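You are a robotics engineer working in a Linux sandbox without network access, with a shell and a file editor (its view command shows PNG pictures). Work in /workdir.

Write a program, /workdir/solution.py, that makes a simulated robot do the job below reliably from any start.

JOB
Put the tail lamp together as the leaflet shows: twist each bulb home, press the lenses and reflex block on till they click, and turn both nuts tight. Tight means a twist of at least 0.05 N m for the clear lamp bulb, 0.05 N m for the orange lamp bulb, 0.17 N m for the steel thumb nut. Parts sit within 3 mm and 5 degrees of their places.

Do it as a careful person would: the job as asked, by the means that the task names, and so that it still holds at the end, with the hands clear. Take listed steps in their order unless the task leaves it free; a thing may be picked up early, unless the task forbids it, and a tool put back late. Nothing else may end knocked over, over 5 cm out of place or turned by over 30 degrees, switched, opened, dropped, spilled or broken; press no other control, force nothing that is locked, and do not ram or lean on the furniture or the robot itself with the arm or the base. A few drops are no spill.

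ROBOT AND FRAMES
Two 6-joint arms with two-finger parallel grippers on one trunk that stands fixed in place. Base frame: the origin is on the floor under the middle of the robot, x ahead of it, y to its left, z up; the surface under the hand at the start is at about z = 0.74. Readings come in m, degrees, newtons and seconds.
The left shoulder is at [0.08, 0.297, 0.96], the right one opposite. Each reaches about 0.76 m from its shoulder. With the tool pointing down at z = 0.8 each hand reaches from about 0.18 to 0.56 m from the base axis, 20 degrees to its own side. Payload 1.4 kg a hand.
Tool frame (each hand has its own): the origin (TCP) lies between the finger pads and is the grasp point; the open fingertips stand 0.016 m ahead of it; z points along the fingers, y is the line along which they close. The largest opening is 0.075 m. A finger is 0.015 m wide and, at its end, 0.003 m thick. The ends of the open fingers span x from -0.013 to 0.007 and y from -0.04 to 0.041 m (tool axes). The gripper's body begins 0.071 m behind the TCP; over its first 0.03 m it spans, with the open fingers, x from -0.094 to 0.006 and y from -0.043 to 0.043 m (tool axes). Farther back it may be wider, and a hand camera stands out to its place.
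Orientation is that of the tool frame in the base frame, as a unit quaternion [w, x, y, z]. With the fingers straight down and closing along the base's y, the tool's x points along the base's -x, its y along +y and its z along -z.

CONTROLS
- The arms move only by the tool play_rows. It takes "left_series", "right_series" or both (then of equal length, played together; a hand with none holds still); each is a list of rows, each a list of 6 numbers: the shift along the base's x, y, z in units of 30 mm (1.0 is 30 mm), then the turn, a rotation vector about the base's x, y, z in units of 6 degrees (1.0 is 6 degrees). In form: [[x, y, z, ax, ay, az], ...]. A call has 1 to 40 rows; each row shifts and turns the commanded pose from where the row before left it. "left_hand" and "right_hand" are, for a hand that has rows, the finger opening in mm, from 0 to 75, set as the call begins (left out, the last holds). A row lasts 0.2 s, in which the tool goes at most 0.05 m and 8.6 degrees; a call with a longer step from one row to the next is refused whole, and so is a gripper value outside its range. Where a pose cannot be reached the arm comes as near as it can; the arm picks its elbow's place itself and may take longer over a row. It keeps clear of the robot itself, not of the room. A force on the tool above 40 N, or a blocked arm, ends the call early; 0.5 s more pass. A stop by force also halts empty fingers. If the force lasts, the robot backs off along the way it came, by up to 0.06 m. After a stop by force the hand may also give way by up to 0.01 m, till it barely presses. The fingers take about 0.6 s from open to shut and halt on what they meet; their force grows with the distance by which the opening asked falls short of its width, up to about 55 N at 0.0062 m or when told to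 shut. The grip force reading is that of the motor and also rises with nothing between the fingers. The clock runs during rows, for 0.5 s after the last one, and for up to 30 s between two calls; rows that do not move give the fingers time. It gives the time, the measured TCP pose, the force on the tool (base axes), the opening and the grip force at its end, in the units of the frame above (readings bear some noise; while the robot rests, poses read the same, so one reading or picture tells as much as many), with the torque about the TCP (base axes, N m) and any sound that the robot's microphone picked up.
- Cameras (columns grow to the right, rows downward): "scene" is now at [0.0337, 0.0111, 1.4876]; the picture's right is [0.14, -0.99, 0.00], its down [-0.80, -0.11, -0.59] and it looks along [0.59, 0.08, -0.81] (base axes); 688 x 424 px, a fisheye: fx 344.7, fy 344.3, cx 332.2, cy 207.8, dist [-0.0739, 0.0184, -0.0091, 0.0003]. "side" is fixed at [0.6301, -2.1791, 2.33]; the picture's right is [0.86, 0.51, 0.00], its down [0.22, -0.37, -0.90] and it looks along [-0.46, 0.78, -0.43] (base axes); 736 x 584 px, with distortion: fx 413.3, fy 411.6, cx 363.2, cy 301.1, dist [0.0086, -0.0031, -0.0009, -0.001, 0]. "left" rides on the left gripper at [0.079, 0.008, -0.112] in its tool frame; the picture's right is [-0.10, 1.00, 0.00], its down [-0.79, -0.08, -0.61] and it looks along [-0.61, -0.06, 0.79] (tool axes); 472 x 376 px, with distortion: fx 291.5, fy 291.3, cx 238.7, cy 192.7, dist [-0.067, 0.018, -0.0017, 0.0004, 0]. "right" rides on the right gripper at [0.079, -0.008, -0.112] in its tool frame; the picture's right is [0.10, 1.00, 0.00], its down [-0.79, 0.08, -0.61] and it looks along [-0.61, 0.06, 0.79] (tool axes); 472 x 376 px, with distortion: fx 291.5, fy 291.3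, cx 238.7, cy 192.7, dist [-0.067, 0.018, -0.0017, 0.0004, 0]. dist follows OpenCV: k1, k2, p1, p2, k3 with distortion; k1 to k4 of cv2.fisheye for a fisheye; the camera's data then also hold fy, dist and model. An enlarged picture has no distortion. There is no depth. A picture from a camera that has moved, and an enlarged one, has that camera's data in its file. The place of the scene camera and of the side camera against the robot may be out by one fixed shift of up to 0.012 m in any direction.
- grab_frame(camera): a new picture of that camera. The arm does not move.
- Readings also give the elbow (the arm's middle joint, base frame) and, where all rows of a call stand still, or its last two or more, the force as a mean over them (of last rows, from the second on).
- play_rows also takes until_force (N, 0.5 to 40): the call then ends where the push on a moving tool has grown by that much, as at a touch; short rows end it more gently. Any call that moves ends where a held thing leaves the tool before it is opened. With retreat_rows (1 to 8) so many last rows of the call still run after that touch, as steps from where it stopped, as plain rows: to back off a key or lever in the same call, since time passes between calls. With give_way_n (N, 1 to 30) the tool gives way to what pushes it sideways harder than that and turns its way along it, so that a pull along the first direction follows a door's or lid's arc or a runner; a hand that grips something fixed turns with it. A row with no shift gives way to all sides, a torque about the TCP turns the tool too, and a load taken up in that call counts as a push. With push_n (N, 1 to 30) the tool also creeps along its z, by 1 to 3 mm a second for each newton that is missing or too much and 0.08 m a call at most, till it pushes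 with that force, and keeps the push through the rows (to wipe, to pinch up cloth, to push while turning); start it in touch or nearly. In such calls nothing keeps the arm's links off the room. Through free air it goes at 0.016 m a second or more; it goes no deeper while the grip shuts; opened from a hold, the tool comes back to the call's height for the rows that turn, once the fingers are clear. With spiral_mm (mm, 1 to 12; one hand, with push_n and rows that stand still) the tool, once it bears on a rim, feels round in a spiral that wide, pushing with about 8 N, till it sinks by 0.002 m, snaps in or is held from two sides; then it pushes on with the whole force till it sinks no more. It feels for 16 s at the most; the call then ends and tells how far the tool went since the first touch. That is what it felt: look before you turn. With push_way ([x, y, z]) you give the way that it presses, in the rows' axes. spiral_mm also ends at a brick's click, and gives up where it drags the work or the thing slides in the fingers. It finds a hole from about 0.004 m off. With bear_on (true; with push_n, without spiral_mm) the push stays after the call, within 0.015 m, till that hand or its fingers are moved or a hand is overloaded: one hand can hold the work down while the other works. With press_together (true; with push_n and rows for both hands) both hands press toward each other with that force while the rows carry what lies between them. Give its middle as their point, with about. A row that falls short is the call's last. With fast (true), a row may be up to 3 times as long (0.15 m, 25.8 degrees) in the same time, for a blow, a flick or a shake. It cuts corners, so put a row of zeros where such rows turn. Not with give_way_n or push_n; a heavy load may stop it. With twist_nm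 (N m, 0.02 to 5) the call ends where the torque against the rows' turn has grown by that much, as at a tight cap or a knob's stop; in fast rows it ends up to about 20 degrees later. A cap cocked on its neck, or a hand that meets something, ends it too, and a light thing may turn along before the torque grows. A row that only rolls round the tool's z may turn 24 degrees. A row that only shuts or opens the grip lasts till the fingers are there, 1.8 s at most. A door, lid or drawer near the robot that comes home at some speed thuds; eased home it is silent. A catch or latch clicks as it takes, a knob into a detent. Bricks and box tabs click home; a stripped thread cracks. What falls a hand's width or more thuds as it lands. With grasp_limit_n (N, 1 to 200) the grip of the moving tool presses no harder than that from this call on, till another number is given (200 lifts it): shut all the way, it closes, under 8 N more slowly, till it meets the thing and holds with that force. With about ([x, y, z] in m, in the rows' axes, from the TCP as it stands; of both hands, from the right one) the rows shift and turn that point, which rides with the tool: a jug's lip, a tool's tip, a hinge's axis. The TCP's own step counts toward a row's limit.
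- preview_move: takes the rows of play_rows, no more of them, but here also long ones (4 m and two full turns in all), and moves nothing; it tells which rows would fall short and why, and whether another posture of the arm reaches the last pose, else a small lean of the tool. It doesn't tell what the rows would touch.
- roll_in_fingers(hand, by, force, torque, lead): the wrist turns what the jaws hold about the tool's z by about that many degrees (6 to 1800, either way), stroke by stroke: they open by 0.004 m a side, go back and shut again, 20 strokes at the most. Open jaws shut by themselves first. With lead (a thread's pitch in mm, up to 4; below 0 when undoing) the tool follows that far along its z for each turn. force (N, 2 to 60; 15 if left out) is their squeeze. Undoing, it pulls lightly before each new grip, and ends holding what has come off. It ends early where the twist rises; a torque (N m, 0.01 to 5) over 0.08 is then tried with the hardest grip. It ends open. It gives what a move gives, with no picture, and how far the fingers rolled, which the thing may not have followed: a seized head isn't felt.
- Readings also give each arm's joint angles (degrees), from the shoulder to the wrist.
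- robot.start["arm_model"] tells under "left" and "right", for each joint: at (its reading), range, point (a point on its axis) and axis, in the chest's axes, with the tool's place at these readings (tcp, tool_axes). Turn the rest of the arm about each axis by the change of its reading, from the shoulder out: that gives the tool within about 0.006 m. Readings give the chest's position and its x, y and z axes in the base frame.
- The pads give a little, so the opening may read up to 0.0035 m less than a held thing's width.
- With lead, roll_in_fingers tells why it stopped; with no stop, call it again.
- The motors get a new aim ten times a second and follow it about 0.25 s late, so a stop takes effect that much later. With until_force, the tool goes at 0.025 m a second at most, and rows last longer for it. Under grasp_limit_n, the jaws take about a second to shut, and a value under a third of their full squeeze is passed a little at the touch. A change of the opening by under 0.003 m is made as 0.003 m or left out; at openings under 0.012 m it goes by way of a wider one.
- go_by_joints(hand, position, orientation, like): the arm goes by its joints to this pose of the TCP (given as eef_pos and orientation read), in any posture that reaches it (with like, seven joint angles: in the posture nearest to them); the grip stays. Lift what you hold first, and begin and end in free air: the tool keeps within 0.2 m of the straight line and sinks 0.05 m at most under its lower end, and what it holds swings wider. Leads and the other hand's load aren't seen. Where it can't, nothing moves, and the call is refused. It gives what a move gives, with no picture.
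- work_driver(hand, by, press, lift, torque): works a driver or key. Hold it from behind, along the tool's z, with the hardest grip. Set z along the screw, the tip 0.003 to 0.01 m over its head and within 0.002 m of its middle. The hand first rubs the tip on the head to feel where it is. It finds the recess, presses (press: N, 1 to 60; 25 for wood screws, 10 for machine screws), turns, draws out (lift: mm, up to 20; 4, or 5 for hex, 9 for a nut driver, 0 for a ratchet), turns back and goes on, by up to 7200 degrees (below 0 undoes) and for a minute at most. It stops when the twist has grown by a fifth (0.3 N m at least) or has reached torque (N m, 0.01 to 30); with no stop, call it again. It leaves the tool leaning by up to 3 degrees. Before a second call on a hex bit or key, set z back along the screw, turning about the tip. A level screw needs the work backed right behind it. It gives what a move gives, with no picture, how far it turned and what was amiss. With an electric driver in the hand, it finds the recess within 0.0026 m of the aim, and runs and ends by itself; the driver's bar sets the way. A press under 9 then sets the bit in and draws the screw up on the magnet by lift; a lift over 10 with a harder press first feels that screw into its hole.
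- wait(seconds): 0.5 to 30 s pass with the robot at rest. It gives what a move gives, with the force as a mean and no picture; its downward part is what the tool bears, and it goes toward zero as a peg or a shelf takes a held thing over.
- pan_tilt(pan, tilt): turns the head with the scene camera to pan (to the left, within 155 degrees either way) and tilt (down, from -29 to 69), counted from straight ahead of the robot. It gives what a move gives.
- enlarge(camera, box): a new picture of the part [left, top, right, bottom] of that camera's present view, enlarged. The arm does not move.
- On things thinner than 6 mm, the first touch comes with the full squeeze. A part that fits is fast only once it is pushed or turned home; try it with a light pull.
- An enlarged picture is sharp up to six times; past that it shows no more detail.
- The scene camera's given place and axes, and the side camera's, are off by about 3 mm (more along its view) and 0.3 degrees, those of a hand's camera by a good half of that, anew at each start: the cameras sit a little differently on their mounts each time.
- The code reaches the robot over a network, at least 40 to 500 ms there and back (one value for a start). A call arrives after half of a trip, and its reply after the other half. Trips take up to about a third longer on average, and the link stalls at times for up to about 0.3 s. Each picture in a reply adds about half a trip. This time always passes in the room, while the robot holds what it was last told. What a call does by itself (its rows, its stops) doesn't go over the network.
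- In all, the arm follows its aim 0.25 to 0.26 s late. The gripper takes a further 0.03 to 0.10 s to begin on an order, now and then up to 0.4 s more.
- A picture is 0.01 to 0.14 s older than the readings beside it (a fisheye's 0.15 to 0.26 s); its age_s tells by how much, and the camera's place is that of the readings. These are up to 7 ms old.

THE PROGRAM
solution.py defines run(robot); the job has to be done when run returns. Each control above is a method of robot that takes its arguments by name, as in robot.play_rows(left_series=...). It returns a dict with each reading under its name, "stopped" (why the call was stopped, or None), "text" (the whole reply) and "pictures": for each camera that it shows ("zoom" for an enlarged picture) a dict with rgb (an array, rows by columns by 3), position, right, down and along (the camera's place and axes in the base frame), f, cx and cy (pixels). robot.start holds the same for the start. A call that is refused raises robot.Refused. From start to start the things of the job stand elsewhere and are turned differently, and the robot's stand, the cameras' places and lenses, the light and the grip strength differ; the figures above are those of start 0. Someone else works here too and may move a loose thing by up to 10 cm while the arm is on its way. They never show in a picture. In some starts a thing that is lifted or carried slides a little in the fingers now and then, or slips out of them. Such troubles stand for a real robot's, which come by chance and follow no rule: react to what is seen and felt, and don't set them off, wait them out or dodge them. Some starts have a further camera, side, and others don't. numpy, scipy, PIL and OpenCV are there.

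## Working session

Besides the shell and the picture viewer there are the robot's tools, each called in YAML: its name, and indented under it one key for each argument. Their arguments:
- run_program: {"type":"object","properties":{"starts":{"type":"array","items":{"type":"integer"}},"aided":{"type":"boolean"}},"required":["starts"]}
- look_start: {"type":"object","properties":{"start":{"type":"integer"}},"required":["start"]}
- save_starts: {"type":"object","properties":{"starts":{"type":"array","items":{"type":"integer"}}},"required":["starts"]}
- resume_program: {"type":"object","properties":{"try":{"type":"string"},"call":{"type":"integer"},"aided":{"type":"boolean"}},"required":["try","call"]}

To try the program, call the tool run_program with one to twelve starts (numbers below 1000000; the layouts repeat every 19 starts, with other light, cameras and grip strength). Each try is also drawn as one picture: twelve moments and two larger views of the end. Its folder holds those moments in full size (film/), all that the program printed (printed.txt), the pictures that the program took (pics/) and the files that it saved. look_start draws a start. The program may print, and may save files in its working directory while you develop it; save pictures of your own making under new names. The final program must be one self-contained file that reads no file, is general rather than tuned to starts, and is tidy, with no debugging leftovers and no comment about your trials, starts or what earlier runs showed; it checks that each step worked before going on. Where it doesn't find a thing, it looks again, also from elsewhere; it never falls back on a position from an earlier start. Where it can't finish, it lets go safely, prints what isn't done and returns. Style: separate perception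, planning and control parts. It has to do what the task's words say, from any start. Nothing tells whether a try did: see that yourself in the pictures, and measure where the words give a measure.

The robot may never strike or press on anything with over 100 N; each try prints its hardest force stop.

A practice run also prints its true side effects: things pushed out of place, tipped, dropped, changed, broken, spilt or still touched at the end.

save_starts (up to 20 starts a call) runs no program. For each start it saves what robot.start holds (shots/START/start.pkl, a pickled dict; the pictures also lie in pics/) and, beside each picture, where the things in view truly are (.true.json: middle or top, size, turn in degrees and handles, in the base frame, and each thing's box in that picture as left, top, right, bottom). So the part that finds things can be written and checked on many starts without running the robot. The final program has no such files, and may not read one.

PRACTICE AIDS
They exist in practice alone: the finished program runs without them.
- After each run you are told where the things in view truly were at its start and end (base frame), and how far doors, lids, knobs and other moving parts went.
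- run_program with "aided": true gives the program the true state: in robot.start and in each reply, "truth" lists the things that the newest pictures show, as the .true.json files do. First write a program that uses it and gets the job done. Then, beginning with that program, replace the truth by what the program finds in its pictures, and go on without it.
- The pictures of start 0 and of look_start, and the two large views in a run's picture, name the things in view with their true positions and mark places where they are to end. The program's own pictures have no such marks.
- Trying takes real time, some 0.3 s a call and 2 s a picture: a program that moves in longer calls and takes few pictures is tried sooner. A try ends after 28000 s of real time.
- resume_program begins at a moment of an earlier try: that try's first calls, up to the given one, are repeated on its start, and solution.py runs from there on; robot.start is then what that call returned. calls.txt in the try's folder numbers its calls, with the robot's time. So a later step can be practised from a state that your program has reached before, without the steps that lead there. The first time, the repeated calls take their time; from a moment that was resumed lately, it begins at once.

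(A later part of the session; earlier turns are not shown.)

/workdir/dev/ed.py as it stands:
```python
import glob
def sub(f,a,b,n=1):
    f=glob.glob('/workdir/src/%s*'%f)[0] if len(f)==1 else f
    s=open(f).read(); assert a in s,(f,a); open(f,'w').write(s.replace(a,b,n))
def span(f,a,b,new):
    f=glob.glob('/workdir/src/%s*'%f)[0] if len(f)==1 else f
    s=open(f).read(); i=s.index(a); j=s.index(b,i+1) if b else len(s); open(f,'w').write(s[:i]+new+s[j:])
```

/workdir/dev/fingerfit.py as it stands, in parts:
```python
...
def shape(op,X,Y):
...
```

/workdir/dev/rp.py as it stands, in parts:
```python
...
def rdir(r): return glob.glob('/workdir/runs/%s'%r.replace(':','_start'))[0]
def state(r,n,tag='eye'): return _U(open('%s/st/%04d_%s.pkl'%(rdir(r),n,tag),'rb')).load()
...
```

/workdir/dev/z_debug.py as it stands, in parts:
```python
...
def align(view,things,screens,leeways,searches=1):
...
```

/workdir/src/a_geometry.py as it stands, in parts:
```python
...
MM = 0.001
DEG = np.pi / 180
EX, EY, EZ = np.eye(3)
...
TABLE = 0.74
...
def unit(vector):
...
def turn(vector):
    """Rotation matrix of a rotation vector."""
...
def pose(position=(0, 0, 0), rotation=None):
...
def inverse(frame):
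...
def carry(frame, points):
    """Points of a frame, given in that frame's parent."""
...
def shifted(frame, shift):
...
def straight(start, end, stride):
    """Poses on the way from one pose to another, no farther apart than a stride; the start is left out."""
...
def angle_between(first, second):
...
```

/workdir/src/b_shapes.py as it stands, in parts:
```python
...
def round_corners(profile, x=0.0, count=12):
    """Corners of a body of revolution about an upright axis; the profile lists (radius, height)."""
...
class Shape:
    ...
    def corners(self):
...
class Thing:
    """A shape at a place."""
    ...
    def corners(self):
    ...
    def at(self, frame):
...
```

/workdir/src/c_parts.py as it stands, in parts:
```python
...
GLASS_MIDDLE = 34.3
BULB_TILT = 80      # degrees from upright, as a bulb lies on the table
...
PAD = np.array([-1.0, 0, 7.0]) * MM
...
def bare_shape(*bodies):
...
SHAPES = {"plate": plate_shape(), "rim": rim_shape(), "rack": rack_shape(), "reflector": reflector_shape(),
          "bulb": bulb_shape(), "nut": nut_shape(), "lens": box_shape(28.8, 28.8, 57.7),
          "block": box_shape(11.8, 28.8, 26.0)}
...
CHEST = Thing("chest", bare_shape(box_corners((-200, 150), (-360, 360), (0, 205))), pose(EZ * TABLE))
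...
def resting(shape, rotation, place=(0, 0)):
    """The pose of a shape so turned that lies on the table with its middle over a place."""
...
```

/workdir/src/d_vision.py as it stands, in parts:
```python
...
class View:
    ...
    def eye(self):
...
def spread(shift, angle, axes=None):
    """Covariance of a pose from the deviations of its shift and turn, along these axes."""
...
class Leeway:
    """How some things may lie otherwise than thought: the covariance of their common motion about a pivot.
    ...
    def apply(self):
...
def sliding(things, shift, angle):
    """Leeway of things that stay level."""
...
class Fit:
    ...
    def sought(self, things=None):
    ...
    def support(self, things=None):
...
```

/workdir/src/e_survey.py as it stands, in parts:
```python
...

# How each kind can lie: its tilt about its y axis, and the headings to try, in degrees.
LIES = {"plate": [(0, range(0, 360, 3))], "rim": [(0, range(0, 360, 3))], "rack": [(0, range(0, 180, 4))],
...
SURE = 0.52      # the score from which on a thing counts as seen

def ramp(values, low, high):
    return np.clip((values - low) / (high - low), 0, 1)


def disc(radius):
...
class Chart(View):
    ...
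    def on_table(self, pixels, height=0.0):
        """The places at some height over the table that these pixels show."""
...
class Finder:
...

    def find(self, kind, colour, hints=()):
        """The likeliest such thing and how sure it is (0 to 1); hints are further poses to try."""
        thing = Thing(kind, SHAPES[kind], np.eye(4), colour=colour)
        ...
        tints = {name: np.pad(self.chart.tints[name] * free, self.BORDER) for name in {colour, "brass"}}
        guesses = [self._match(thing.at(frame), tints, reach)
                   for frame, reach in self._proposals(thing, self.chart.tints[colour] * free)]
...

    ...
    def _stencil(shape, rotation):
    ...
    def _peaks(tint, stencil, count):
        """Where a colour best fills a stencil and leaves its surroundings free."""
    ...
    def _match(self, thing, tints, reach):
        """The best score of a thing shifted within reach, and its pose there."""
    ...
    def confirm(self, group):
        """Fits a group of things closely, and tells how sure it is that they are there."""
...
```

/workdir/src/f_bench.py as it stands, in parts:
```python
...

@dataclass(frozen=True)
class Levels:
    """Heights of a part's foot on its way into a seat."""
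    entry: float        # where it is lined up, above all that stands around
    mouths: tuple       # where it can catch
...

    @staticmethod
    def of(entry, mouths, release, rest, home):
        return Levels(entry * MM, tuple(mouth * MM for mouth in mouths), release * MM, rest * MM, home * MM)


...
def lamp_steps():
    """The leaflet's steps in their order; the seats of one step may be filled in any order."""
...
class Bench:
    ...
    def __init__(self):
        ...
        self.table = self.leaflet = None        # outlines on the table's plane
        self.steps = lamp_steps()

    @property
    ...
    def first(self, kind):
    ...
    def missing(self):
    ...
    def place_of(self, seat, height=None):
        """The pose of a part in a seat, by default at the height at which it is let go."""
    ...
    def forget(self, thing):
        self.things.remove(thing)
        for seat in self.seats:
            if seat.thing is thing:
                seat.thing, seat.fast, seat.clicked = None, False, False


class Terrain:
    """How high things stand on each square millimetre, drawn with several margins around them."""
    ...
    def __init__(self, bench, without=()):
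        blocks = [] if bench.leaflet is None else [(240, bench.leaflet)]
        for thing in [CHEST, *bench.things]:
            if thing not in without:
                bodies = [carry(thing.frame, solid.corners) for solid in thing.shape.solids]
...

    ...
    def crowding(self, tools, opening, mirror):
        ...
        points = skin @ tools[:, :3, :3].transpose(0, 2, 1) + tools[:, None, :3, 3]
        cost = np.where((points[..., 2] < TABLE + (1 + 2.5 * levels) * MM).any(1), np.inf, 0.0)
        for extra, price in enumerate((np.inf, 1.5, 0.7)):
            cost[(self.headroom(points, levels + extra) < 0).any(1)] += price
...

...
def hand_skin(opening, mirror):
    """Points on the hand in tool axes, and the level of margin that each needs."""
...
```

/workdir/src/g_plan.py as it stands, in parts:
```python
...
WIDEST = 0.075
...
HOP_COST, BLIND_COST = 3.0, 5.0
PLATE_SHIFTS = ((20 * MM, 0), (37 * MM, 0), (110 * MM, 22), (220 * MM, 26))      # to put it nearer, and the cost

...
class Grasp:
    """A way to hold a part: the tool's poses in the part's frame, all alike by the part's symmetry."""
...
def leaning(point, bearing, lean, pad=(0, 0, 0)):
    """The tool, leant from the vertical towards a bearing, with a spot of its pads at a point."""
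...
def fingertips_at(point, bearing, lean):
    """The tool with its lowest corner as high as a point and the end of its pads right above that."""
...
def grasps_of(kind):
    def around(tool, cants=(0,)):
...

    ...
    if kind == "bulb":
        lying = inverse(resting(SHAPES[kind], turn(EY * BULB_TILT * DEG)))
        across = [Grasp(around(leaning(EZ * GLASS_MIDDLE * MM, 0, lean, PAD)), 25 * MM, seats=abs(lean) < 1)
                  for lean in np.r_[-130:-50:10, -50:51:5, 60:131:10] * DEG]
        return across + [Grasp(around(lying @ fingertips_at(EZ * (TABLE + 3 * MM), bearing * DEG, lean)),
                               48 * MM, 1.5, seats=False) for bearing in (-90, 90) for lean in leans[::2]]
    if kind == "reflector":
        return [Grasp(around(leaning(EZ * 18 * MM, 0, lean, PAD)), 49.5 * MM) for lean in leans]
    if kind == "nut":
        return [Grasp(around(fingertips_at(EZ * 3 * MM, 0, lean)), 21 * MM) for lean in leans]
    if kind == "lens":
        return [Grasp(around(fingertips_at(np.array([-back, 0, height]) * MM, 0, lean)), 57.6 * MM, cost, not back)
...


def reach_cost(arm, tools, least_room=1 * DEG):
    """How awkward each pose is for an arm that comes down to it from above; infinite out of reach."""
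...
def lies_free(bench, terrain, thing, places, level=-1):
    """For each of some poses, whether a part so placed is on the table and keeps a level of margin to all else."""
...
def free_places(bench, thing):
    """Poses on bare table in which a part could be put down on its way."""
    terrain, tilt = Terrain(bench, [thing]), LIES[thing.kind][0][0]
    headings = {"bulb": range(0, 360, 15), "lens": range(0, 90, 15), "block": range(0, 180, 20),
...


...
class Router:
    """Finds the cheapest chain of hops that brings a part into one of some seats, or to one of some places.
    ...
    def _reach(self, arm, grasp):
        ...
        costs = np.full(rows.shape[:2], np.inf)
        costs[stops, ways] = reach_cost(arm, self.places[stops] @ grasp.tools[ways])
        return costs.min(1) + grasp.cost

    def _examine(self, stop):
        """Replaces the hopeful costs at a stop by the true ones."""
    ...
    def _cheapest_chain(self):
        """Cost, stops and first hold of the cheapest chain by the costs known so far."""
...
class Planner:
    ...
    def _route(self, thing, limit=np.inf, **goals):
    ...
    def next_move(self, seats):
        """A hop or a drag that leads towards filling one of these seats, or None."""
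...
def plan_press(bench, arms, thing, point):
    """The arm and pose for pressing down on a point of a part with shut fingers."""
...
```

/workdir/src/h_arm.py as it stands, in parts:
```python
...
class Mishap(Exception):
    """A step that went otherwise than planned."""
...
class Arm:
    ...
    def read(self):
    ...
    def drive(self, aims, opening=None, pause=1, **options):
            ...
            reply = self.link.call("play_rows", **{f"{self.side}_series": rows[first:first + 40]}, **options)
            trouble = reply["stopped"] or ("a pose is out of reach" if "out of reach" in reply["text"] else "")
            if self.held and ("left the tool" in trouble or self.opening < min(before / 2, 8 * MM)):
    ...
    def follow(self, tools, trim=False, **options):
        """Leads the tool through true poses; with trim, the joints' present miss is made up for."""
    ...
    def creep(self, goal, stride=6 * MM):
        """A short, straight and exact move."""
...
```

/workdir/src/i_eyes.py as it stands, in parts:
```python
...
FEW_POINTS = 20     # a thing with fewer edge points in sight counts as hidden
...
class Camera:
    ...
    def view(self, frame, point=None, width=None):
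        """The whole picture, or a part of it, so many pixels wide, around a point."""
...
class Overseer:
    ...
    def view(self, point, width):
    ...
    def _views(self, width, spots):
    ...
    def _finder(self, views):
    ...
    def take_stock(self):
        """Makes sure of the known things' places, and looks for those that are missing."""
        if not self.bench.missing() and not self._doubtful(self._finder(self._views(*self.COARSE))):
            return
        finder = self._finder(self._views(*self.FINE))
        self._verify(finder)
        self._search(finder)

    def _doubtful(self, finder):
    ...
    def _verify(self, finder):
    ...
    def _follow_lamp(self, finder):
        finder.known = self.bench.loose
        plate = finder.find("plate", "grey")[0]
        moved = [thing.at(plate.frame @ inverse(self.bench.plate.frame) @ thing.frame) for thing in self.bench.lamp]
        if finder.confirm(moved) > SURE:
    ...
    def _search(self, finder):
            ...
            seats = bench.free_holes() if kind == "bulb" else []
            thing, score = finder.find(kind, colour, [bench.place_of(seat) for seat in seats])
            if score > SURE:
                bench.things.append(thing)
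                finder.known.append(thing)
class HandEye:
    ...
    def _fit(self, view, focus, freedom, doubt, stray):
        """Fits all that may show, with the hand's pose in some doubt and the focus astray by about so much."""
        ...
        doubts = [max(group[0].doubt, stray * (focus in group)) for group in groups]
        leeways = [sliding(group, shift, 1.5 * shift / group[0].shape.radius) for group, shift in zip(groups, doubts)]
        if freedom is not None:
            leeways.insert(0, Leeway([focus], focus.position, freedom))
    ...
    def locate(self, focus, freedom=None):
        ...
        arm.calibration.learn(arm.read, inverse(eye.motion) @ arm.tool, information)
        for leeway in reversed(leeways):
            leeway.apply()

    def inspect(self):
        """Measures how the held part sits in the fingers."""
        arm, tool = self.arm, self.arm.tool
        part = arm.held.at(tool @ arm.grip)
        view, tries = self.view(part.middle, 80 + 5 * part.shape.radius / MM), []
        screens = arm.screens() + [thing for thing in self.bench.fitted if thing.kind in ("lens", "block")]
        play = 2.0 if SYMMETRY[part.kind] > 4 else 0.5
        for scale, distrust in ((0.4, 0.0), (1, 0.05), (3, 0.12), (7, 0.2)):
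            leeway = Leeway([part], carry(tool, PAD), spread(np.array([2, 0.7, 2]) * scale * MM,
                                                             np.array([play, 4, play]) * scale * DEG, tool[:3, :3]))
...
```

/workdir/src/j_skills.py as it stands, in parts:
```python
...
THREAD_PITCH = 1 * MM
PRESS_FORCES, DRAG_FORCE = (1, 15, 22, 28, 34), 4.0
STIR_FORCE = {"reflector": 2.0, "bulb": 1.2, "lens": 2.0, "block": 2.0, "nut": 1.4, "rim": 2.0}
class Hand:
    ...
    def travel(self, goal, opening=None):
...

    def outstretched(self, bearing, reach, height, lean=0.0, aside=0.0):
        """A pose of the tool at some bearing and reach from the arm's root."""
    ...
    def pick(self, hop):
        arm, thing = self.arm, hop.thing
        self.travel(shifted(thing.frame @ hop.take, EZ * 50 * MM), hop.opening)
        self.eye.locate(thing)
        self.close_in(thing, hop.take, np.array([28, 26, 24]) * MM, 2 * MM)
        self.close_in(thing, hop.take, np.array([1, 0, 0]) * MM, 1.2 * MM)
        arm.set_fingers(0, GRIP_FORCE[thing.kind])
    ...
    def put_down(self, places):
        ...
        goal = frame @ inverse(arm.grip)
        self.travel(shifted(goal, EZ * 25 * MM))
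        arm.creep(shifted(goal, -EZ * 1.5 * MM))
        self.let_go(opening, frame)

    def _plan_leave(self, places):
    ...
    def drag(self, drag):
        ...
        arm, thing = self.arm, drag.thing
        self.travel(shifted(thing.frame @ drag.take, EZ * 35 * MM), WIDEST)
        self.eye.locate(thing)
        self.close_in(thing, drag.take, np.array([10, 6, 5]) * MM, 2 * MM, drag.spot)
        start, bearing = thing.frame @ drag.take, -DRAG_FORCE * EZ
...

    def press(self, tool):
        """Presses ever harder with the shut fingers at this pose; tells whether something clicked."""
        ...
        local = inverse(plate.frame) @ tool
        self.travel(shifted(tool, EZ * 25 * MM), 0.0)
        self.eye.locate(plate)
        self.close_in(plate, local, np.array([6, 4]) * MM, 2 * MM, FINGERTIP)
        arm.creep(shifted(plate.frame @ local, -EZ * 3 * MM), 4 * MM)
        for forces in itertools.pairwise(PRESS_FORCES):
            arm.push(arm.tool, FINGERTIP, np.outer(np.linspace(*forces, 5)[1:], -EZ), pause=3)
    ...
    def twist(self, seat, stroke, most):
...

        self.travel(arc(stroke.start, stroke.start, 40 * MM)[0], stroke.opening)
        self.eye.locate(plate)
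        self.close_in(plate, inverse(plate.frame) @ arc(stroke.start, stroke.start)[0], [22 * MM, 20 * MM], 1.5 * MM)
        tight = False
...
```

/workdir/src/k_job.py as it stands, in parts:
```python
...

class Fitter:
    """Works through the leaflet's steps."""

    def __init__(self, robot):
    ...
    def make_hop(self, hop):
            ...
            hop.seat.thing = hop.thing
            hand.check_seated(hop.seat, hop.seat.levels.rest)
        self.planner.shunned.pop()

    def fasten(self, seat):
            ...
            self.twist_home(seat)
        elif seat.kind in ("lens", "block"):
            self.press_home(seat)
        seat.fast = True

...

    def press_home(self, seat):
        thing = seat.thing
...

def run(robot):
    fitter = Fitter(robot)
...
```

View /workdir/view/a.png

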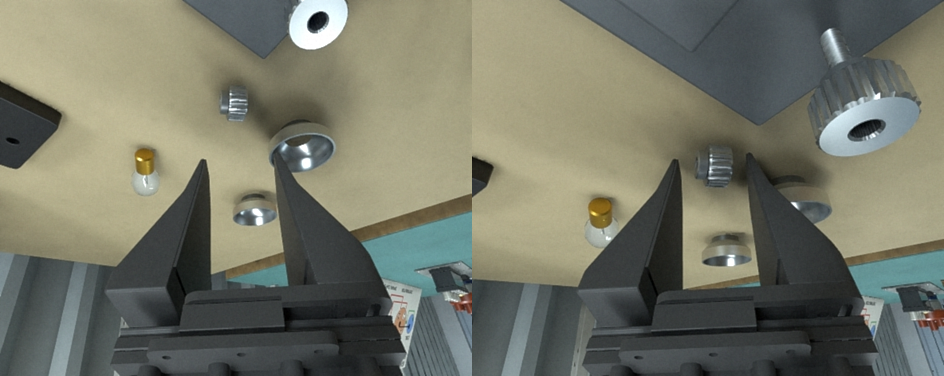

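```bash
cd /workdir; cp -r src old/src_033; cat > /tmp/e.py <<'E'
exec(open('/workdir/dev/ed.py').read())
# hazards
sub('f','''        self.steps = lamp_steps()
''','''        self.hazards = []                       # spots around which something may stand unseen
        self.steps = lamp_steps()
''')
sub('f','''        self.things.remove(thing)
''','''        self.things.remove(thing)
        self.hazards.append(thing.middle)
''')
sub('f','''        for thing in [CHEST, *bench.things]:
''','''        for thing in [CHEST, *bench.things, *(HAZARD.at(pose((*spot[:2], TABLE))) for spot in bench.hazards)]:
''')
sub('c','''BOOMS = ''','''HAZARD = Thing("hazard", bare_shape(round_corners([(140, 0), (140, 60)])), np.eye(4))
BOOMS = ''')
sub('i','''        if not self.bench.missing() and not self._doubtful(self._finder(self._views(*self.COARSE))):
            return
        finder = self._finder(self._views(*self.FINE))
        self._verify(finder)
        self._search(finder)
''','''        if self.bench.missing() or self._doubtful(self._finder(self._views(*self.COARSE))):
            finder = self._finder(self._views(*self.FINE))
            self._verify(finder)
            self._search(finder)
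        self.bench.hazards.clear()
''')
sub('i','''        leeways = [sliding(group, shift, 1.5 * shift / group[0].shape.radius) for group, shift in zip(groups, doubts)]
''','''        leeways = [sliding(group, max(shift, 1 * MM), 1.5 * shift / group[0].shape.radius)
                   for group, shift in zip(groups, doubts)]
''')
sub('i','''        for leeway in reversed(leeways):
            leeway.apply()
''','''        for leeway in reversed(leeways):
            leeway.apply()
        return fit

    def check_surroundings(self, focus=None):
        """Locates the focus, if any, and makes sure that no loose part in view has been moved."""
        fit = self.locate(focus) if focus else self._fit(self.view(), None, None, spread(4 * MM, 0.5 * DEG), 0)[0]
        for part in self.bench.parts:
            if fit.sought([part]) > 1.5 * FEW_POINTS and fit.support([part]) < 0.2:
                self.bench.forget(part)
                raise Mishap(f"a {part.kind} nearby has been moved")
''')
sub('j','''    def outstretched(''','''    def approach(self, goal, opening=None, focus=None):
        self.travel(goal, opening)
        self.eye.check_surroundings(focus)

    def outstretched(''')
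sub('j','''        self.travel(shifted(thing.frame @ hop.take, EZ * 50 * MM), hop.opening)
        self.eye.locate(thing)
        self.close_in(thing, hop.take, np.array([28, 26, 24]) * MM, 2 * MM)
''','''        self.approach(shifted(thing.frame @ hop.take, EZ * 50 * MM), hop.opening, thing)
        self.close_in(thing, hop.take, np.array([28, 26, 24]) * MM, 2 * MM)
        thing.doubt = 0.2 * MM      # from farther down, its heading shows less well
''')
sub('j','''        self.travel(shifted(goal, EZ * 25 * MM))
        arm.creep(shifted(goal, -EZ * 1.5 * MM))
''','''        self.approach(shifted(goal, EZ * 60 * MM))
        self.bench.hazards.append(frame[:3, 3])     # in case that the way down is blocked
        arm.follow(straight(arm.tool, shifted(goal, EZ * 15 * MM), 9 * MM))
        arm.creep(shifted(goal, -EZ * 1.5 * MM))
        self.bench.hazards.pop()
''')
sub('j','''        self.travel(shifted(thing.frame @ drag.take, EZ * 35 * MM), WIDEST)
        self.eye.locate(thing)
''','''        self.approach(shifted(thing.frame @ drag.take, EZ * 35 * MM), WIDEST, thing)
''')
sub('j','''        self.travel(shifted(tool, EZ * 25 * MM), 0.0)
        self.eye.locate(plate)
''','''        self.approach(shifted(tool, EZ * 25 * MM), 0.0, plate)
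''')
sub('j','''        self.travel(arc(stroke.start, stroke.start, 40 * MM)[0], stroke.opening)
        self.eye.locate(plate)
''','''        self.approach(arc(stroke.start, stroke.start, 40 * MM)[0], stroke.opening, plate)
''')
# settle
sub('j','''    def press(self, tool):''','''    def press(self, tool, strengths):''')
sub('j','itertools.pairwise(PRESS_FORCES)','itertools.pairwise((1, *strengths))')
sub('j','PRESS_FORCES, DRAG_FORCE = (1, 15, 22, 28, 34), 4.0','DRAG_FORCE = 4.0')
sub('k','''

class Fitter:''','''
CLICK_FORCES, NUDGE_FORCES = (15, 22, 28, 34), (10,)
NUDGE_SPOTS = {"reflector": (24, 0), "rim": (165, 20)}      # for parts that only lie in their seats


class Fitter:''')
sub('k','''            hand.check_seated(hop.seat, hop.seat.levels.rest)
''','''            hand.check_seated(hop.seat, hop.seat.levels.rest)
            hop.seat.fast = hop.seat.kind in NUDGE_SPOTS
''')
sub('k','''        elif seat.kind in ("lens", "block"):
            self.press_home(seat)
''','''        elif seat.kind in NUDGE_SPOTS:
            self.nudge_home(seat)
        else:
            self.press_home(seat)
''')
span('k','    def press_home','def run(','''    def press(self, seat, spot, forces):
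        """Presses on a spot of a seated part's top; gives the hand that did it."""
        thing = seat.thing
        point = carry(thing.frame, np.r_[np.multiply(spot, MM), thing.shape.corners[:, 2].max()])
        plan = plan_press(self.bench, self.arms, thing, point)
        if plan is None:
            raise Mishap(f"there is no room to press the {seat.name}")
        hand = self.hand_of(plan[0])
        seat.clicked |= hand.press(plan[1], forces)
        return hand

    def press_home(self, seat):
        self.press(seat, (0, 0), CLICK_FORCES)
        if not seat.clicked:
            raise Mishap(f"the {seat.name} does not click")
        seat.thing.frame = self.bench.place_of(seat, seat.levels.home)

    def nudge_home(self, seat):
        for side in (-1, 1):
            hand = self.press(seat, np.multiply(NUDGE_SPOTS[seat.kind], side), NUDGE_FORCES)
        hand.check_seated(seat, seat.levels.home)


''')
sub('h','''("a pose is out of reach" if "out of reach" in reply["text"] else "")''','''("a pose is out of reach" if aims and "out of reach" in reply["text"] else "")''')
E
python /tmp/e.py; sed -n 75,176p src/b_shapes.py; sed -n 1,75p src/a_geometry.py
```

```text
        self.edges = np.zeros((0, 15))      # middle, tangent, two face normals, fillet, weight, length
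        self.profiles = np.zeros((0, 7))    # x, radius, height, outward and upward normal, weight, length
        self.domes = []
        self.solids = []

    def corners(self):
        return np.vstack([solid.corners for solid in self.solids])

    def middle(self):
        return (self.corners.min(0) + self.corners.max(0)) / 2

    def radius(self):
        return np.linalg.norm(self.corners - self.middle, axis=1).max()

    def _add_edges(self, points, tangents, first, second, fillet, weight, step):
        tangents, first, second = (np.broadcast_to(v, points.shape) for v in (tangents, first, second))
        middles = (points - fillet * (first + second)) * MM
        extras = np.tile([fillet * MM, weight, step * MM], (len(points), 1))
        self.edges = np.vstack([self.edges, np.hstack([middles, tangents, first, second, extras])])

    def line(self, start, end, first, second, fillet=0.0, weight=1.0, trim=1.5):
        """A straight edge between two faces with these normals."""
        start, way = np.asarray(start, float), np.subtract(end, start)
        lengths = np.arange(trim, np.linalg.norm(way) - trim, 1.0)
        self._add_edges(start + np.outer(lengths, unit(way)), unit(way), first, second, fillet, weight, 1.0)

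    def ring(self, x, radius, height, outward=1.0, upward=1.0, fillet=0.0, weight=1.0):
        """A level round edge between a flat face and a wall; with outward 0 it is a mark on the face."""
        count = max(int(8 * radius), 40)
        angles = np.arange(count) * 2 * np.pi / count
        out = np.stack([np.cos(angles), np.sin(angles), 0 * angles], axis=1)
        self._add_edges(out * radius + [x, 0, height], np.cross(EZ, out), upward * EZ,
                        outward * out if outward else upward * EZ, fillet, weight, 2 * np.pi * radius / count)

    def rectangle(self, x, half_x, half_y, height, outward=1.0, upward=1.0, **style):
        """Four level edges between a flat face and walls."""
        for normal, out, along in ((EX, half_x, half_y), (-EX, half_x, half_y),
                                   (EY, half_y, half_x), (-EY, half_y, half_x)):
            middle, way = normal * out + [x, 0, height], np.cross(EZ, normal) * along
            self.line(middle - way, middle + way, upward * EZ, outward * normal, **style)

    def block(self, x, half_x, half_y, bottom, top, fillet=0.0, weight=1.0, foot=0.4):
        """An upright box; foot weighs its lower edges."""
        self.rectangle(x, half_x, half_y, top, fillet=fillet, weight=weight)
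        self.rectangle(x, half_x, half_y, bottom, upward=-1.0, weight=weight * foot)
        for a, b in itertools.product((-1, 1), repeat=2):
            self.line((x + a * half_x, b * half_y, bottom), (x + a * half_x, b * half_y, top),
                      a * EX, b * EY, fillet, weight)
        self.solids.append(Solid(box_corners((x - half_x, x + half_x), (-half_y, half_y), (bottom, top))))

    def lathe(self, x, profile, weight=1.0):
        """A smooth body of revolution; the profile lists (radius, height) from below."""
        for start, end in zip(profile, profile[1:]):
            way = np.subtract(end, start)
            for length in np.arange(0.4, np.linalg.norm(way), 0.8):
                r, z = (start + unit(way) * length) * MM
                self.profiles = np.vstack([self.profiles, [x * MM, r, z, unit(way)[1], -unit(way)[0],
                                                           weight, 0.8 * MM]])
        self.solids.append(Solid(round_corners(profile, x, 10)))

    def dome(self, height, radius, rise, bottom):
        """The part above some level of an upright ellipsoid."""
        self.domes.append((EZ * height * MM, np.array([radius, radius, rise]) * MM, bottom * MM))

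    def contours(self, eye):
        """What an eye sees: points, normals of their planes of sight, weights and lengths."""
        middle, tangent, first, second = (self.edges[:, i:i + 3] for i in (0, 3, 6, 9))
        fillet, weight, length = self.edges[:, 12:].T
        sight = eye - middle
        sight /= np.linalg.norm(sight, axis=1, keepdims=True)
        facing = (np.sum(first * sight, 1) > 0.03).astype(int) + (np.sum(second * sight, 1) > 0.03)
        normal = np.cross(tangent, sight)
        sine = np.linalg.norm(normal, axis=1) + 1e-9
        normal *= (np.where(np.sum(normal * (first + second), 1) < 0, -1, 1) / sine)[:, None]
        points = middle + fillet[:, None] * np.where(facing[:, None] == 1, normal, (first + second) * 0.707)
        weight = weight * np.where((facing == 2) & (fillet > 0), 0.5, 1.0)
        rows = [np.column_stack([points, normal, weight, length * sine])[facing > 0]]

        x, radius, height, outward, upward, weight, length = self.profiles.T
        cosine = (outward * radius - upward * (eye[2] - height)) / (outward * np.hypot(eye[0] - x, eye[1]) + 1e-12)
        for side in (-1, 1):
            angle = np.arctan2(eye[1], eye[0] - x) + side * np.arccos(np.clip(cosine, -1, 1))
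            cos, sin = np.cos(angle), np.sin(angle)
            rows.append(np.column_stack([x + radius * cos, radius * sin, height, outward * cos, outward * sin,
                                         upward, weight, length])[np.abs(cosine) < 1])
        for middle, radii, bottom in self.domes:
            sight = (eye - middle) / radii
            across = unit(np.cross(sight, [0.48, 0.6, 0.64]))
            angles = np.arange(100) * 2 * np.pi / 100
            circle = np.outer(np.cos(angles), across) + np.outer(np.sin(angles), np.cross(unit(sight), across))
            ball = sight / (sight @ sight) + circle * np.sqrt(max(1 - 1 / (sight @ sight), 0))
            points, normal = middle + ball * radii, ball / radii
            normal /= np.linalg.norm(normal, axis=1, keepdims=True)
            extras = np.tile([1.0, radii[0] * angles[1]], (len(angles), 1))
            rows.append(np.hstack([points, normal, extras])[points[:, 2] > bottom])
        rows = np.vstack(rows)
        return rows[:, :3], rows[:, 3:6], rows[:, 6], rows[:, 7]


import functools
import itertools
from dataclasses import dataclass, replace

import cv2
import numpy as np
from scipy import ndimage
from scipy.spatial import ConvexHull
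from scipy.spatial.transform import Rotation

# =============================================================================
# Geometry: poses are 4 x 4 matrices, lengths are in metres, angles in radians
# =============================================================================

MM = 0.001
DEG = np.pi / 180
EX, EY, EZ = np.eye(3)
SIDES = ("left", "right")
TABLE = 0.74
DOWN = np.diag([-1.0, 1.0, -1.0])       # the tool with its fingers straight down


def unit(vector):
    return np.asarray(vector, float) / max(np.linalg.norm(vector), 1e-12)


def turn(vector):
    """Rotation matrix of a rotation vector."""
    return cv2.Rodrigues(np.asarray(vector, float))[0]


def turn_vector(matrix):
    return Rotation.from_matrix(matrix).as_rotvec()


def pose(position=(0, 0, 0), rotation=None):
    result = np.eye(4)
    result[:3, 3] = position
    if rotation is not None:
        result[:3, :3] = rotation
    return result


def inverse(frame):
    return pose(-frame[:3, :3].T @ frame[:3, 3], frame[:3, :3].T)


def carry(frame, points):
    """Points of a frame, given in that frame's parent."""
    return np.asarray(points, float) @ frame[:3, :3].T + frame[:3, 3]


def shifted(frame, shift):
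    return pose(frame[:3, 3] + shift, frame[:3, :3])


def turned(frame, vector, centre=None):
    """The frame turned by a rotation vector about a point (by default its origin)."""
    centre = frame[:3, 3] if centre is None else centre
    rotation = turn(vector)
    return pose(centre + rotation @ (frame[:3, 3] - centre), rotation @ frame[:3, :3])


def difference(goal, frame):
    """Shift and rotation vector that lead from a frame to a goal."""
    return goal[:3, 3] - frame[:3, 3], turn_vector(goal[:3, :3] @ frame[:3, :3].T)


def straight(start, end, stride):
    """Poses on the way from one pose to another, no farther apart than a stride; the start is left out."""
    shift, angle = difference(end, start)
    count = int(max(np.linalg.norm(shift) / stride, np.linalg.norm(angle) / (6 * DEG))) + 1
    return [turned(shifted(start, shift * share), angle * share) for share in np.arange(1, count + 1) / count]
```

```bash
cd /workdir; cat > /tmp/e.py <<'E'
exec(open('/workdir/dev/ed.py').read())
span('e','# How each kind can lie','SURE =','''# How each kind can lie, the usual way first: its tilt about its y axis, and the headings to try, in degrees.
LIES = {"plate": [(0, range(0, 360, 3))], "rim": [(0, range(0, 360, 3))], "rack": [(0, range(0, 180, 4))],
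        "lens": [(0, range(0, 90, 6))], "block": [(0, range(0, 180, 8))],
        "reflector": [(0, [0])], "bulb": [(BULB_TILT, range(0, 360, 12))],
        "nut": [(0, [0]), (90, range(0, 360, 20)), (180, [0])]}

''')
sub('e','''def ramp(''','''def turns_of(tilt, headings):
    return [turn(EZ * angle * DEG) @ turn(EY * tilt * DEG) for angle in headings]


def ramp(''')
span('e','        guesses = [self._match','    @staticmethod\n    def _stencil','''        for lie in LIES[kind]:
            guesses = [self._match(thing.at(frame), tints, reach)
                       for frame, reach in self._proposals(thing, turns_of(*lie), self.chart.tints[colour] * free)]
            frames = [frame for _, frame in sorted(guesses, key=lambda guess: -guess[0])[:5]]
            scores = {other: self.confirm([other]) for other in map(thing.at, [*frames, *hints])}
            if max(scores.values(), default=0) > least:
                return max(scores, key=scores.get)
        return None

    def _proposals(self, thing, turns, tint):
        """Poses near the blobs of the right colour and size, and how many pixels to search around each."""
        small = cv2.resize(tint.astype(np.float32), None, fx=0.25, fy=0.25, interpolation=cv2.INTER_AREA)
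        length, width = np.ptp(thing.shape.corners, axis=0)[:2] / MM / 4
        height = carry(resting(thing.shape, turns[0]), thing.shape.middle)[2] - TABLE
        if length > 3 * width:
            peaks = [(*self._peaks(small, self._stencil(thing.shape, rotation), 1)[0], rotation) for rotation in turns]
            peaks = sorted(peaks, key=lambda peak: -peak[0])[:10]
        else:
            stencil = np.pad(disc(np.sqrt(length * width) / 2), 4)
            peaks = [(*peak, rotation) for peak in self._peaks(small, stencil, 5) for rotation in turns]
        return [(resting(thing.shape, rotation, self.chart.on_table(pixel * 4 + 1.5, height)), int(14 + height / MM))
                for score, pixel, rotation in peaks if score > 0.12]

''')
sub('e','''    def find(self, kind, colour, hints=()):
        """The likeliest such thing and how sure it is (0 to 1); hints are further poses to try."""''','''    def find(self, kind, colour, hints=(), least=SURE):
        """The likeliest such thing, or None if it is less sure than the least; hints are further poses to try."""''')
sub('i','''        plate = finder.find("plate", "grey")[0]
''','''        plate = finder.find("plate", "grey", least=0) or self.bench.plate
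''')
sub('i','''            thing, score = finder.find(kind, colour, [bench.place_of(seat) for seat in seats])
            if score > SURE:
''','''            if thing := finder.find(kind, colour, [bench.place_of(seat) for seat in seats]):
''')
sub('i','''    def inspect(self):''','''    def check_lie(self, thing):
        """Makes sure from close by that a part on the table lies on the side that it was taken to lie on."""
        view, screens = self.view(thing.middle, 130), self.arm.screens()
        screens += [other for other in self.bench.things if other is not thing]
        scores = {}
        for rotation in [thing.frame[:3, :3]] + [rotation for lie in LIES[thing.kind] for rotation in turns_of(*lie)]:
            other = thing.at(resting(thing.shape, rotation, thing.middle))
            leeway = Leeway([other], other.middle, spread(3 * MM, [0, 0, 6 * DEG]))
            scores[other] = align(view, [other], screens, [leeway]).support() + 0.08 * (not scores)
            leeway.apply()
        best = max(scores, key=scores.get)
        if scores[best] > 0.6 and angle_between(best.frame[:3, 2], thing.frame[:3, 2]) > 20 * DEG:
            thing.frame, thing.doubt = resting(thing.shape, best.frame[:3, :3], best.middle), 3 * MM
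            raise Mishap(f"the {thing.kind} lies otherwise than it seemed to")

    def inspect(self):''')
sub('j','''        self.travel(goal, opening)
        self.eye.check_surroundings(focus)
''','''        self.travel(goal, opening)
        if focus and len(LIES[focus.kind]) > 1:
            self.eye.check_lie(focus)
        self.eye.check_surroundings(focus)
''')
sub('g','''        return across + [Grasp(around(lying @ fingertips_at(EZ * (TABLE + 3 * MM), bearing * DEG, lean)),
                               48 * MM, 1.5, seats=False) for bearing in (-90, 90) for lean in leans[::2]]
''','''        askew = [Grasp(around(pose(glass, lying[:3, :3]) @ leaning(0, bearing * DEG, lean, PAD)), 25 * MM, 3.0, False)
                 for bearing in (-20, 20, -160, 160) for lean in leans[::2]]
        endwise = [Grasp(around(lying @ fingertips_at(EZ * (TABLE + 3 * MM), bearing * DEG, lean)), 48 * MM, 1.5, False)
                   for bearing in (-90, 90) for lean in leans[::2]]
        return across + askew + endwise
''')
sub('g','''        lying = inverse(resting(SHAPES[kind], turn(EY * BULB_TILT * DEG)))
        across = [Grasp(around(leaning(EZ * GLASS_MIDDLE * MM, 0, lean, PAD))''','''        lying, glass = inverse(resting(SHAPES[kind], turn(EY * BULB_TILT * DEG))), EZ * GLASS_MIDDLE * MM
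        across = [Grasp(around(leaning(glass, 0, lean, PAD))''')
sub('g','''        return [Grasp(around(fingertips_at(EZ * 3 * MM, 0, lean)), 21 * MM) for lean in leans]
''','''        righting = [Grasp(around(leaning(EZ * 10.5 * MM, 0, lean * DEG, PAD + EZ * 4 * MM)), 21 * MM, 2.0, False)
                    for lean in range(-175, 180, 10) if not -20 < lean < 50]
        return [Grasp(around(fingertips_at(EZ * 3 * MM, 0, lean)), 21 * MM) for lean in leans] + righting
''')
span('g','    terrain, tilt = Terrain(bench, [thing]), LIES','\n\n@dataclass\nclass Hop','''    terrain, places = Terrain(bench, [thing]), []
    spots = list(itertools.product(np.arange(0.24, 0.68, 0.04), np.arange(-0.7, 0.7, 0.04), [0]))
    for tilt, headings in LIES[thing.kind][:1 if thing.frame[2, 2] > 0.9 else 2]:
        for rotation in turns_of(tilt, range(0, max(headings) + 1, 15)):
            frames = np.tile(resting(thing.shape, rotation), (len(spots), 1, 1))
            frames[:, :3, 3] += spots
            places += list(frames[lies_free(bench, terrain, thing, frames)])
    return places
''')
E
python /tmp/e.py; cat > /tmp/t.py <<'E'
exec(open('/workdir/dev/rp.py').read())
def lean(T): return round(float(np.arctan2(-T[2,0],-T[2,2])/DEG))
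def desc(h): return h and (h.thing.kind,h.arm.side,round(h.cost,1),lean(h.thing.frame@h.take),lean(h.place@h.leave),h.opening,h.grasp.cost,h.seat and h.seat.name,h.place[:3,3].round(2),h.place[2,2].round(1))
f=state('033:90',472,'state'); f.bench.hazards=[]; t=time.time(); print(desc(f.planner.next_move([f.undone()[0]])),time.time()-t)
f=state('033:94',int(sorted(x for x in os.listdir(rdir('033:94')+'/st') if 'state' in x and int(x[:4])<685)[-1][:4]),'state'); f.bench.hazards=[]
nut=f.bench.first('nut'); p=nut.middle
for tilt,hd in((90,0),(90,70),(90,200),(180,0)):
    nut.frame=resting(nut.shape,turns_of(tilt,[hd])[0],p); print(tilt,hd,p)
    for i in range(5):
        t=time.time(); h=f.planner._route(nut,seats=f.undone()); print('  ',desc(h),round(time.time()-t,1))
        if not h or h.seat: break
        nut.frame=h.place
E
python /tmp/t.py
```

```text
('bulb', 'right', np.float64(16.6), 10, 10, 0.04, 3.0, None, array([ 0.5, -0.2,  0.8]), np.float64(0.2)) 6.442718267440796
90 0 [0.6 0.2 0.7]
   None 63.5
90 70 [0.6 0.2 0.7]
   None 2.8
90 200 [0.6 0.2 0.7]
   None 65.5
180 0 [0.6 0.2 0.7]
   None 3.4
```

```bash
cd /workdir; cat > /tmp/t.py <<'E'
exec(open('/workdir/dev/rp.py').read())
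def lean(T): return round(float(np.arctan2(-T[2,0],-T[2,2])/DEG))
f=state('033:94',int(sorted(x for x in os.listdir(rdir('033:94')+'/st') if 'state' in x and int(x[:4])<685)[-1][:4]),'state'); f.bench.hazards=[]
nut=f.bench.first('nut'); p=nut.middle; print([s.name for s in f.undone()],p*1e3)
nut.frame=resting(nut.shape,turns_of(90,[0])[0],p)
R=Router(f.bench,f.arms,nut,[],seats=f.undone()); print(R.costs.shape)
for i in range(4):
    c,ch,ix=R._cheapest_chain(); print(c,ch,ix,[R.places[s][2,2].round(1) for s in ch])
    for s in ch:
        if s not in R.details:
            a=np.flatnonzero(np.isfinite(R.costs[s])); R._examine(s); b=np.flatnonzero(np.isfinite(R.costs[s])); print('  ',s,R.places[s][:3,3]*1e3,[lean(R.holds[j][1].tools[0]) for j in a],[lean(R.holds[j][1].tools[0]) for j in b])
E
python /tmp/t.py
```

```text
['left nut', 'right nut'] [637.7 182.9 748. ]
(5082, 88)
13.286658817623966 [0, np.int64(4461), np.int64(2)] 37 [np.float64(0.0), np.float64(0.0), np.float64(1.0)]
   0 [629.7 182.9 750.4] [115, 125, 135, 145] [115, 125, 135]
   4461 [ 356.  -133.1  750.4] [105, 115, 125, 135, 145, 30, 35, 40, 45, 50, -145, -135, -125, -115, -105, -95, -85, -75, -65, -55, -45, 55, 65, 75, 85, 95, 105, 115, 125, 135] [105, 115, 125, 135, -125, -115, -105, -95, -85, -75, -65, -55, 75, 85, 95, 105, 115, 125, 135]
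   2 [ 457.2 -237.6  771. ] [45, 50, -20, -15, -10, -5, 0, 5, 10, 15, 20, 25, 30, 35, 40, 45, 50] [45, 50, -20, -15, -10, -5, 0, 5, 10, 15, 20, 25, 30, 35, 40, 45, 50]
13.36920131423567 [0, np.int64(4460), np.int64(1)] 38 [np.float64(0.0), np.float64(0.0), np.float64(1.0)]
   4460 [ 356.  -173.1  750.4] [115, 125, 135, 145, 30, 35, 40, 45, 50, -145, -135, -125, -115, -105, -95, -85, -75, -65, -55, 55, 65, 75, 85, 95, 105, 115, 125, 135, 145] [115, 125, 135, -125, -115, -105, -95, -85, -75, -65, -55, 65, 75, 85, 95, 105, 115, 125, 135]
   1 [467.1  98.8 771. ] [-20, -15, -10, -5, 0, 5, 10, 15, 20, 25, 30, 35, 40, 45, 50, 25, 30, 35, 40, 45, 50] [-20, -15, -10, -5, 0, 5, 10, 15, 20, 25, 30, 35, 40, 45, 50, 35, 40, 45, 50]
15.048167168935118 [0, np.int64(4249), np.int64(2)] 38 [np.float64(0.0), np.float64(0.0), np.float64(1.0)]
   4249 [ 357.9 -172.3  750.4] [115, 125, 135, 145, 30, 35, 40, 45, 50, -145, -135, -125, -115, -105, -95, -85, -75, -65, -55, -45, -35, 55, 65, 75, 85, 95, 105, 115, 125] [115, 125, 135, -115, -105, -95, -85, -75, -65, -55, -45, 55, 65, 75, 85, 95, 105, 115, 125]
15.069059937181272 [0, np.int64(4459), np.int64(2)] 38 [np.float64(0.0), np.float64(0.0), np.float64(1.0)]
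   4459 [ 356.  -213.1  750.4] [125, 135, 145, 30, 35, 40, 45, 50, -145, -135, -125, -115, -105, -95, -85, -75, -65, 55, 65, 75, 85, 95, 105, 115, 125, 135, 145] [125, 135, -125, -115, -105, -95, -85, -75, -65, 55, 65, 75, 85, 95, 105, 115, 125, 135]
```

```bash
cd /workdir; cat > /tmp/e.py <<'E'
exec(open('/workdir/dev/ed.py').read())
span('g','        righting = [','    if kind == "lens":','''        lying = inverse(resting(SHAPES[kind], turn(EY * np.pi / 2)))
        righting = [Grasp(around(leaning(EZ * 10.5 * MM, 0, lean * DEG, PAD + EZ * 4 * MM)), 21 * MM, 3.0, False)
                    for lean in range(-175, 180, 10)]
        endwise = [Grasp(around(lying @ fingertips_at(EZ * (TABLE + 2 * MM), bearing * DEG, lean)), 16 * MM, 3.0, False)
                   for bearing in (-90, 90) for lean in leans[1::2]]
        return [Grasp(around(fingertips_at(EZ * 3 * MM, 0, lean)), 21 * MM) for lean in leans] + righting + endwise
''')
sub('g','''        costs[stops, ways] = reach_cost(arm, self.places[stops] @ grasp.tools[ways])
''','''        tools = self.places[stops] @ grasp.tools[ways]
        costs[stops, ways] = np.where(clears_table(tools, grasp.width, arm.mirror), reach_cost(arm, tools), np.inf)
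''')
sub('f','''        cost = np.where((points[..., 2] < TABLE + (1 + 2.5 * levels) * MM).any(1), np.inf, 0.0)
''','''        cost = np.where(clears_table(tools, opening, mirror), 0.0, np.inf)
''')
open('/workdir/src/f_bench.py','a').write('''

def clears_table(tools, opening, mirror):
    """For each pose of the hand, whether all of it keeps its margin above the table."""
    skin, levels = hand_skin(opening, mirror)
    outer = ConvexHull(skin).vertices
    return (tools[:, 2, :3] @ skin[outer].T + tools[:, 2, 3:] > TABLE + (1 + 2.5 * levels[outer]) * MM).all(1)
''')
E
python /tmp/e.py; cat > /tmp/t.py <<'E'
exec(open('/workdir/dev/rp.py').read())
def lean(T): return round(float(np.arctan2(-T[2,0],-T[2,2])/DEG))
def desc(h): return h and '%s%.0f %d>%d w%d z%.0f %s'%(h.arm.side[0],h.cost,lean(h.thing.frame@h.take),lean(h.place@h.leave),h.grasp.width*1e3,h.place[2,2],'S'*bool(h.seat))
f=state('033:94',int(sorted(x for x in os.listdir(rdir('033:94')+'/st') if 'state' in x and int(x[:4])<685)[-1][:4]),'state'); f.bench.hazards=[]
nut=f.bench.first('nut')
for p in eval(sys.argv[1]),:
  for tilt,hd in [(0,0),(180,0)]+[(90,h) for h in range(0,180,30)]:
    nut.frame=resting(nut.shape,turns_of(tilt,[hd])[0],p); o=[]
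    for i in range(5):
        t=time.time(); h=f.planner._route(nut,seats=f.undone()); o+=[desc(h),'%.0fs |'%(time.time()-t)]
        if not h or h.seat: break
        nut.frame=h.place
    print(p,tilt,hd,*o,flush=True)
E
(python /tmp/t.py "(.64,.18)" > /tmp/a.txt & python /tmp/t.py "(.55,.3)" > /tmp/b.txt; wait); cat /tmp/a.txt /tmp/b.txt
```

```text
(0.64, 0.18) 0 0 l6 30>30 w21 z1 S 1s |
(0.64, 0.18) 180 0 None 6s |
(0.64, 0.18) 90 0 None 6s |
(0.64, 0.18) 90 30 None 6s |
(0.64, 0.18) 90 60 None 6s |
(0.64, 0.18) 90 90 None 6s |
(0.64, 0.18) 90 120 None 6s |
(0.64, 0.18) 90 150 None 6s |
(0.55, 0.3) 0 0 l5 -5>-5 w21 z1 S 1s |
(0.55, 0.3) 180 0 None 6s |
(0.55, 0.3) 90 0 None 6s |
(0.55, 0.3) 90 30 None 6s |
(0.55, 0.3) 90 60 None 6s |
(0.55, 0.3) 90 90 None 6s |
(0.55, 0.3) 90 120 None 6s |
(0.55, 0.3) 90 150 None 6s |
```

```bash
cd /workdir; cat > /tmp/t2.py <<'E'
exec(open('/workdir/dev/rp.py').read())
def lean(T): return round(float(np.arctan2(-T[2,0],-T[2,2])/DEG))
f=state('033:94',int(sorted(x for x in os.listdir(rdir('033:94')+'/st') if 'state' in x and int(x[:4])<685)[-1][:4]),'state'); f.bench.hazards=[]
nut=f.bench.first('nut'); p=(.55,.3)
nut.frame=resting(nut.shape,turns_of(90,[0])[0],p)
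R=Router(f.bench,f.arms,nut,[],seats=f.undone()); print(R.costs.shape)
for nm,m in(('start',np.arange(len(R.places))==0),('up',R.places[:,2,2]>.9),('side',R.places[:,2,2]<.1)):
    print(nm,m.sum(),[(lean(R.holds[j][1].tools[0]),int(np.isfinite(R.costs[m,j]).sum())) for j in range(15,51) if np.isfinite(R.costs[m,j]).any()])
g=R.holds[24][1]; T=nut.frame@g.tools[0]; s,l=hand_skin(.021,1); z=carry(T,s)[:,2]-TABLE-(1+2.5*l)*MM; print(lean(T),z.min()*1e3,s[z.argmin()]*1e3)
E
python /tmp/t2.py
```

```text
(5082, 130)
start 1 [(95, 1), (105, 1), (115, 1), (125, 1), (135, 1)]
up 214 [(-35, 89), (-25, 82), (-15, 75), (-5, 67), (5, 59), (15, 67), (25, 83), (35, 103), (45, 115)]
side 4868 [(-125, 600), (-115, 841), (-105, 943), (-95, 990), (-85, 1042), (-75, 1097), (-65, 1012), (-55, 1094), (-45, 1143), (55, 591), (65, 815), (75, 897), (85, 947), (95, 980), (105, 1027), (115, 922), (125, 991), (135, 1034)]
-175 -212.68238497442337 [ -80.    0. -200.]
```

```bash
cd /workdir; cat > /tmp/e.py <<'E'
exec(open('/workdir/dev/ed.py').read())
sub('g','''    for tilt, headings in LIES[thing.kind][:1 if thing.frame[2, 2] > 0.9 else 2]:
''','''    for tilt, headings in RIGHTING_LIES if thing.kind == "nut" and thing.frame[2, 2] < 0.9 else LIES[thing.kind][:1]:
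''')
sub('g','''PLATE_SHIFTS =''','''RIGHTING_LIES = [(tilt, range(360)) for tilt in (10, 90, 100)]     # a hand turns a nut by 80 degrees; it falls the rest
PLATE_SHIFTS =''')
sub('e','''def ramp(''','''def settled(thing):
    """The pose in which a part comes to rest on the table if it is let go of as it is."""
    rotation, slant = thing.frame[:3, :3], angle_between(thing.frame[:3, 2], EZ)
    fall = min((tilt * DEG - slant for tilt, _ in LIES[thing.kind]), key=abs)
    return resting(thing.shape, turn(unit(np.cross(EZ, rotation[:, 2])) * fall) @ rotation, thing.middle)


def ramp(''')
sub('j','''        self.let_go(opening, frame)
''','''        self.let_go(opening, settled(arm.held.at(frame)))
''')
sub('i','resting(thing.shape, best.frame[:3, :3], best.middle), 3 * MM','settled(best), 3 * MM')
E
python /tmp/e.py; (python /tmp/t.py "(.64,.18)" > /tmp/a.txt & python /tmp/t.py "(.55,.3)" > /tmp/b.txt; wait); cat /tmp/a.txt /tmp/b.txt
```

```text
(0.64, 0.18) 0 0 l6 30>30 w21 z1 S 1s |
(0.64, 0.18) 180 0 None 29s |
(0.64, 0.18) 90 0 l26 35>35 w21 z0  87s | r16 -35>45 w21 z1  82s | r5 -5>5 w21 z1 S 1s |
(0.64, 0.18) 90 30 l26 45>-5 w16 z0  40s | l16 -35>45 w21 z1  42s | r5 -5>5 w21 z1 S 1s |
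(0.64, 0.18) 90 60 l25 35>-5 w16 z0  42s | l16 -35>45 w21 z1  41s | r5 -5>5 w21 z1 S 1s |
(0.64, 0.18) 90 90 l25 35>-5 w16 z0  42s | l16 -35>45 w21 z1  38s | r5 -5>5 w21 z1 S 1s |
(0.64, 0.18) 90 120 l16 45>-35 w21 z1  61s | l5 0>-10 w21 z1 S 1s |
(0.64, 0.18) 90 150 l16 45>-35 w21 z1  62s | l5 0>-10 w21 z1 S 1s |
(0.55, 0.3) 0 0 l5 -5>-5 w21 z1 S 1s |
(0.55, 0.3) 180 0 None 29s |
(0.55, 0.3) 90 0 l25 -5>-5 w16 z0  64s | l16 -35>45 w21 z1  40s | r5 -5>5 w21 z1 S 1s |
(0.55, 0.3) 90 30 l25 25>-5 w16 z0  42s | l16 -35>45 w21 z1  39s | r5 -5>5 w21 z1 S 1s |
(0.55, 0.3) 90 60 l25 5>5 w21 z0  45s | l16 -35>45 w21 z1  43s | r5 -5>5 w21 z1 S 1s |
(0.55, 0.3) 90 90 l16 -35>45 w21 z1  41s | r5 -5>5 w21 z1 S 1s |
(0.55, 0.3) 90 120 l16 45>-35 w21 z1  61s | l5 0>-10 w21 z1 S 1s |
(0.55, 0.3) 90 150 l17 45>-35 w21 z1  61s | l5 0>-10 w21 z1 S 1s |
```

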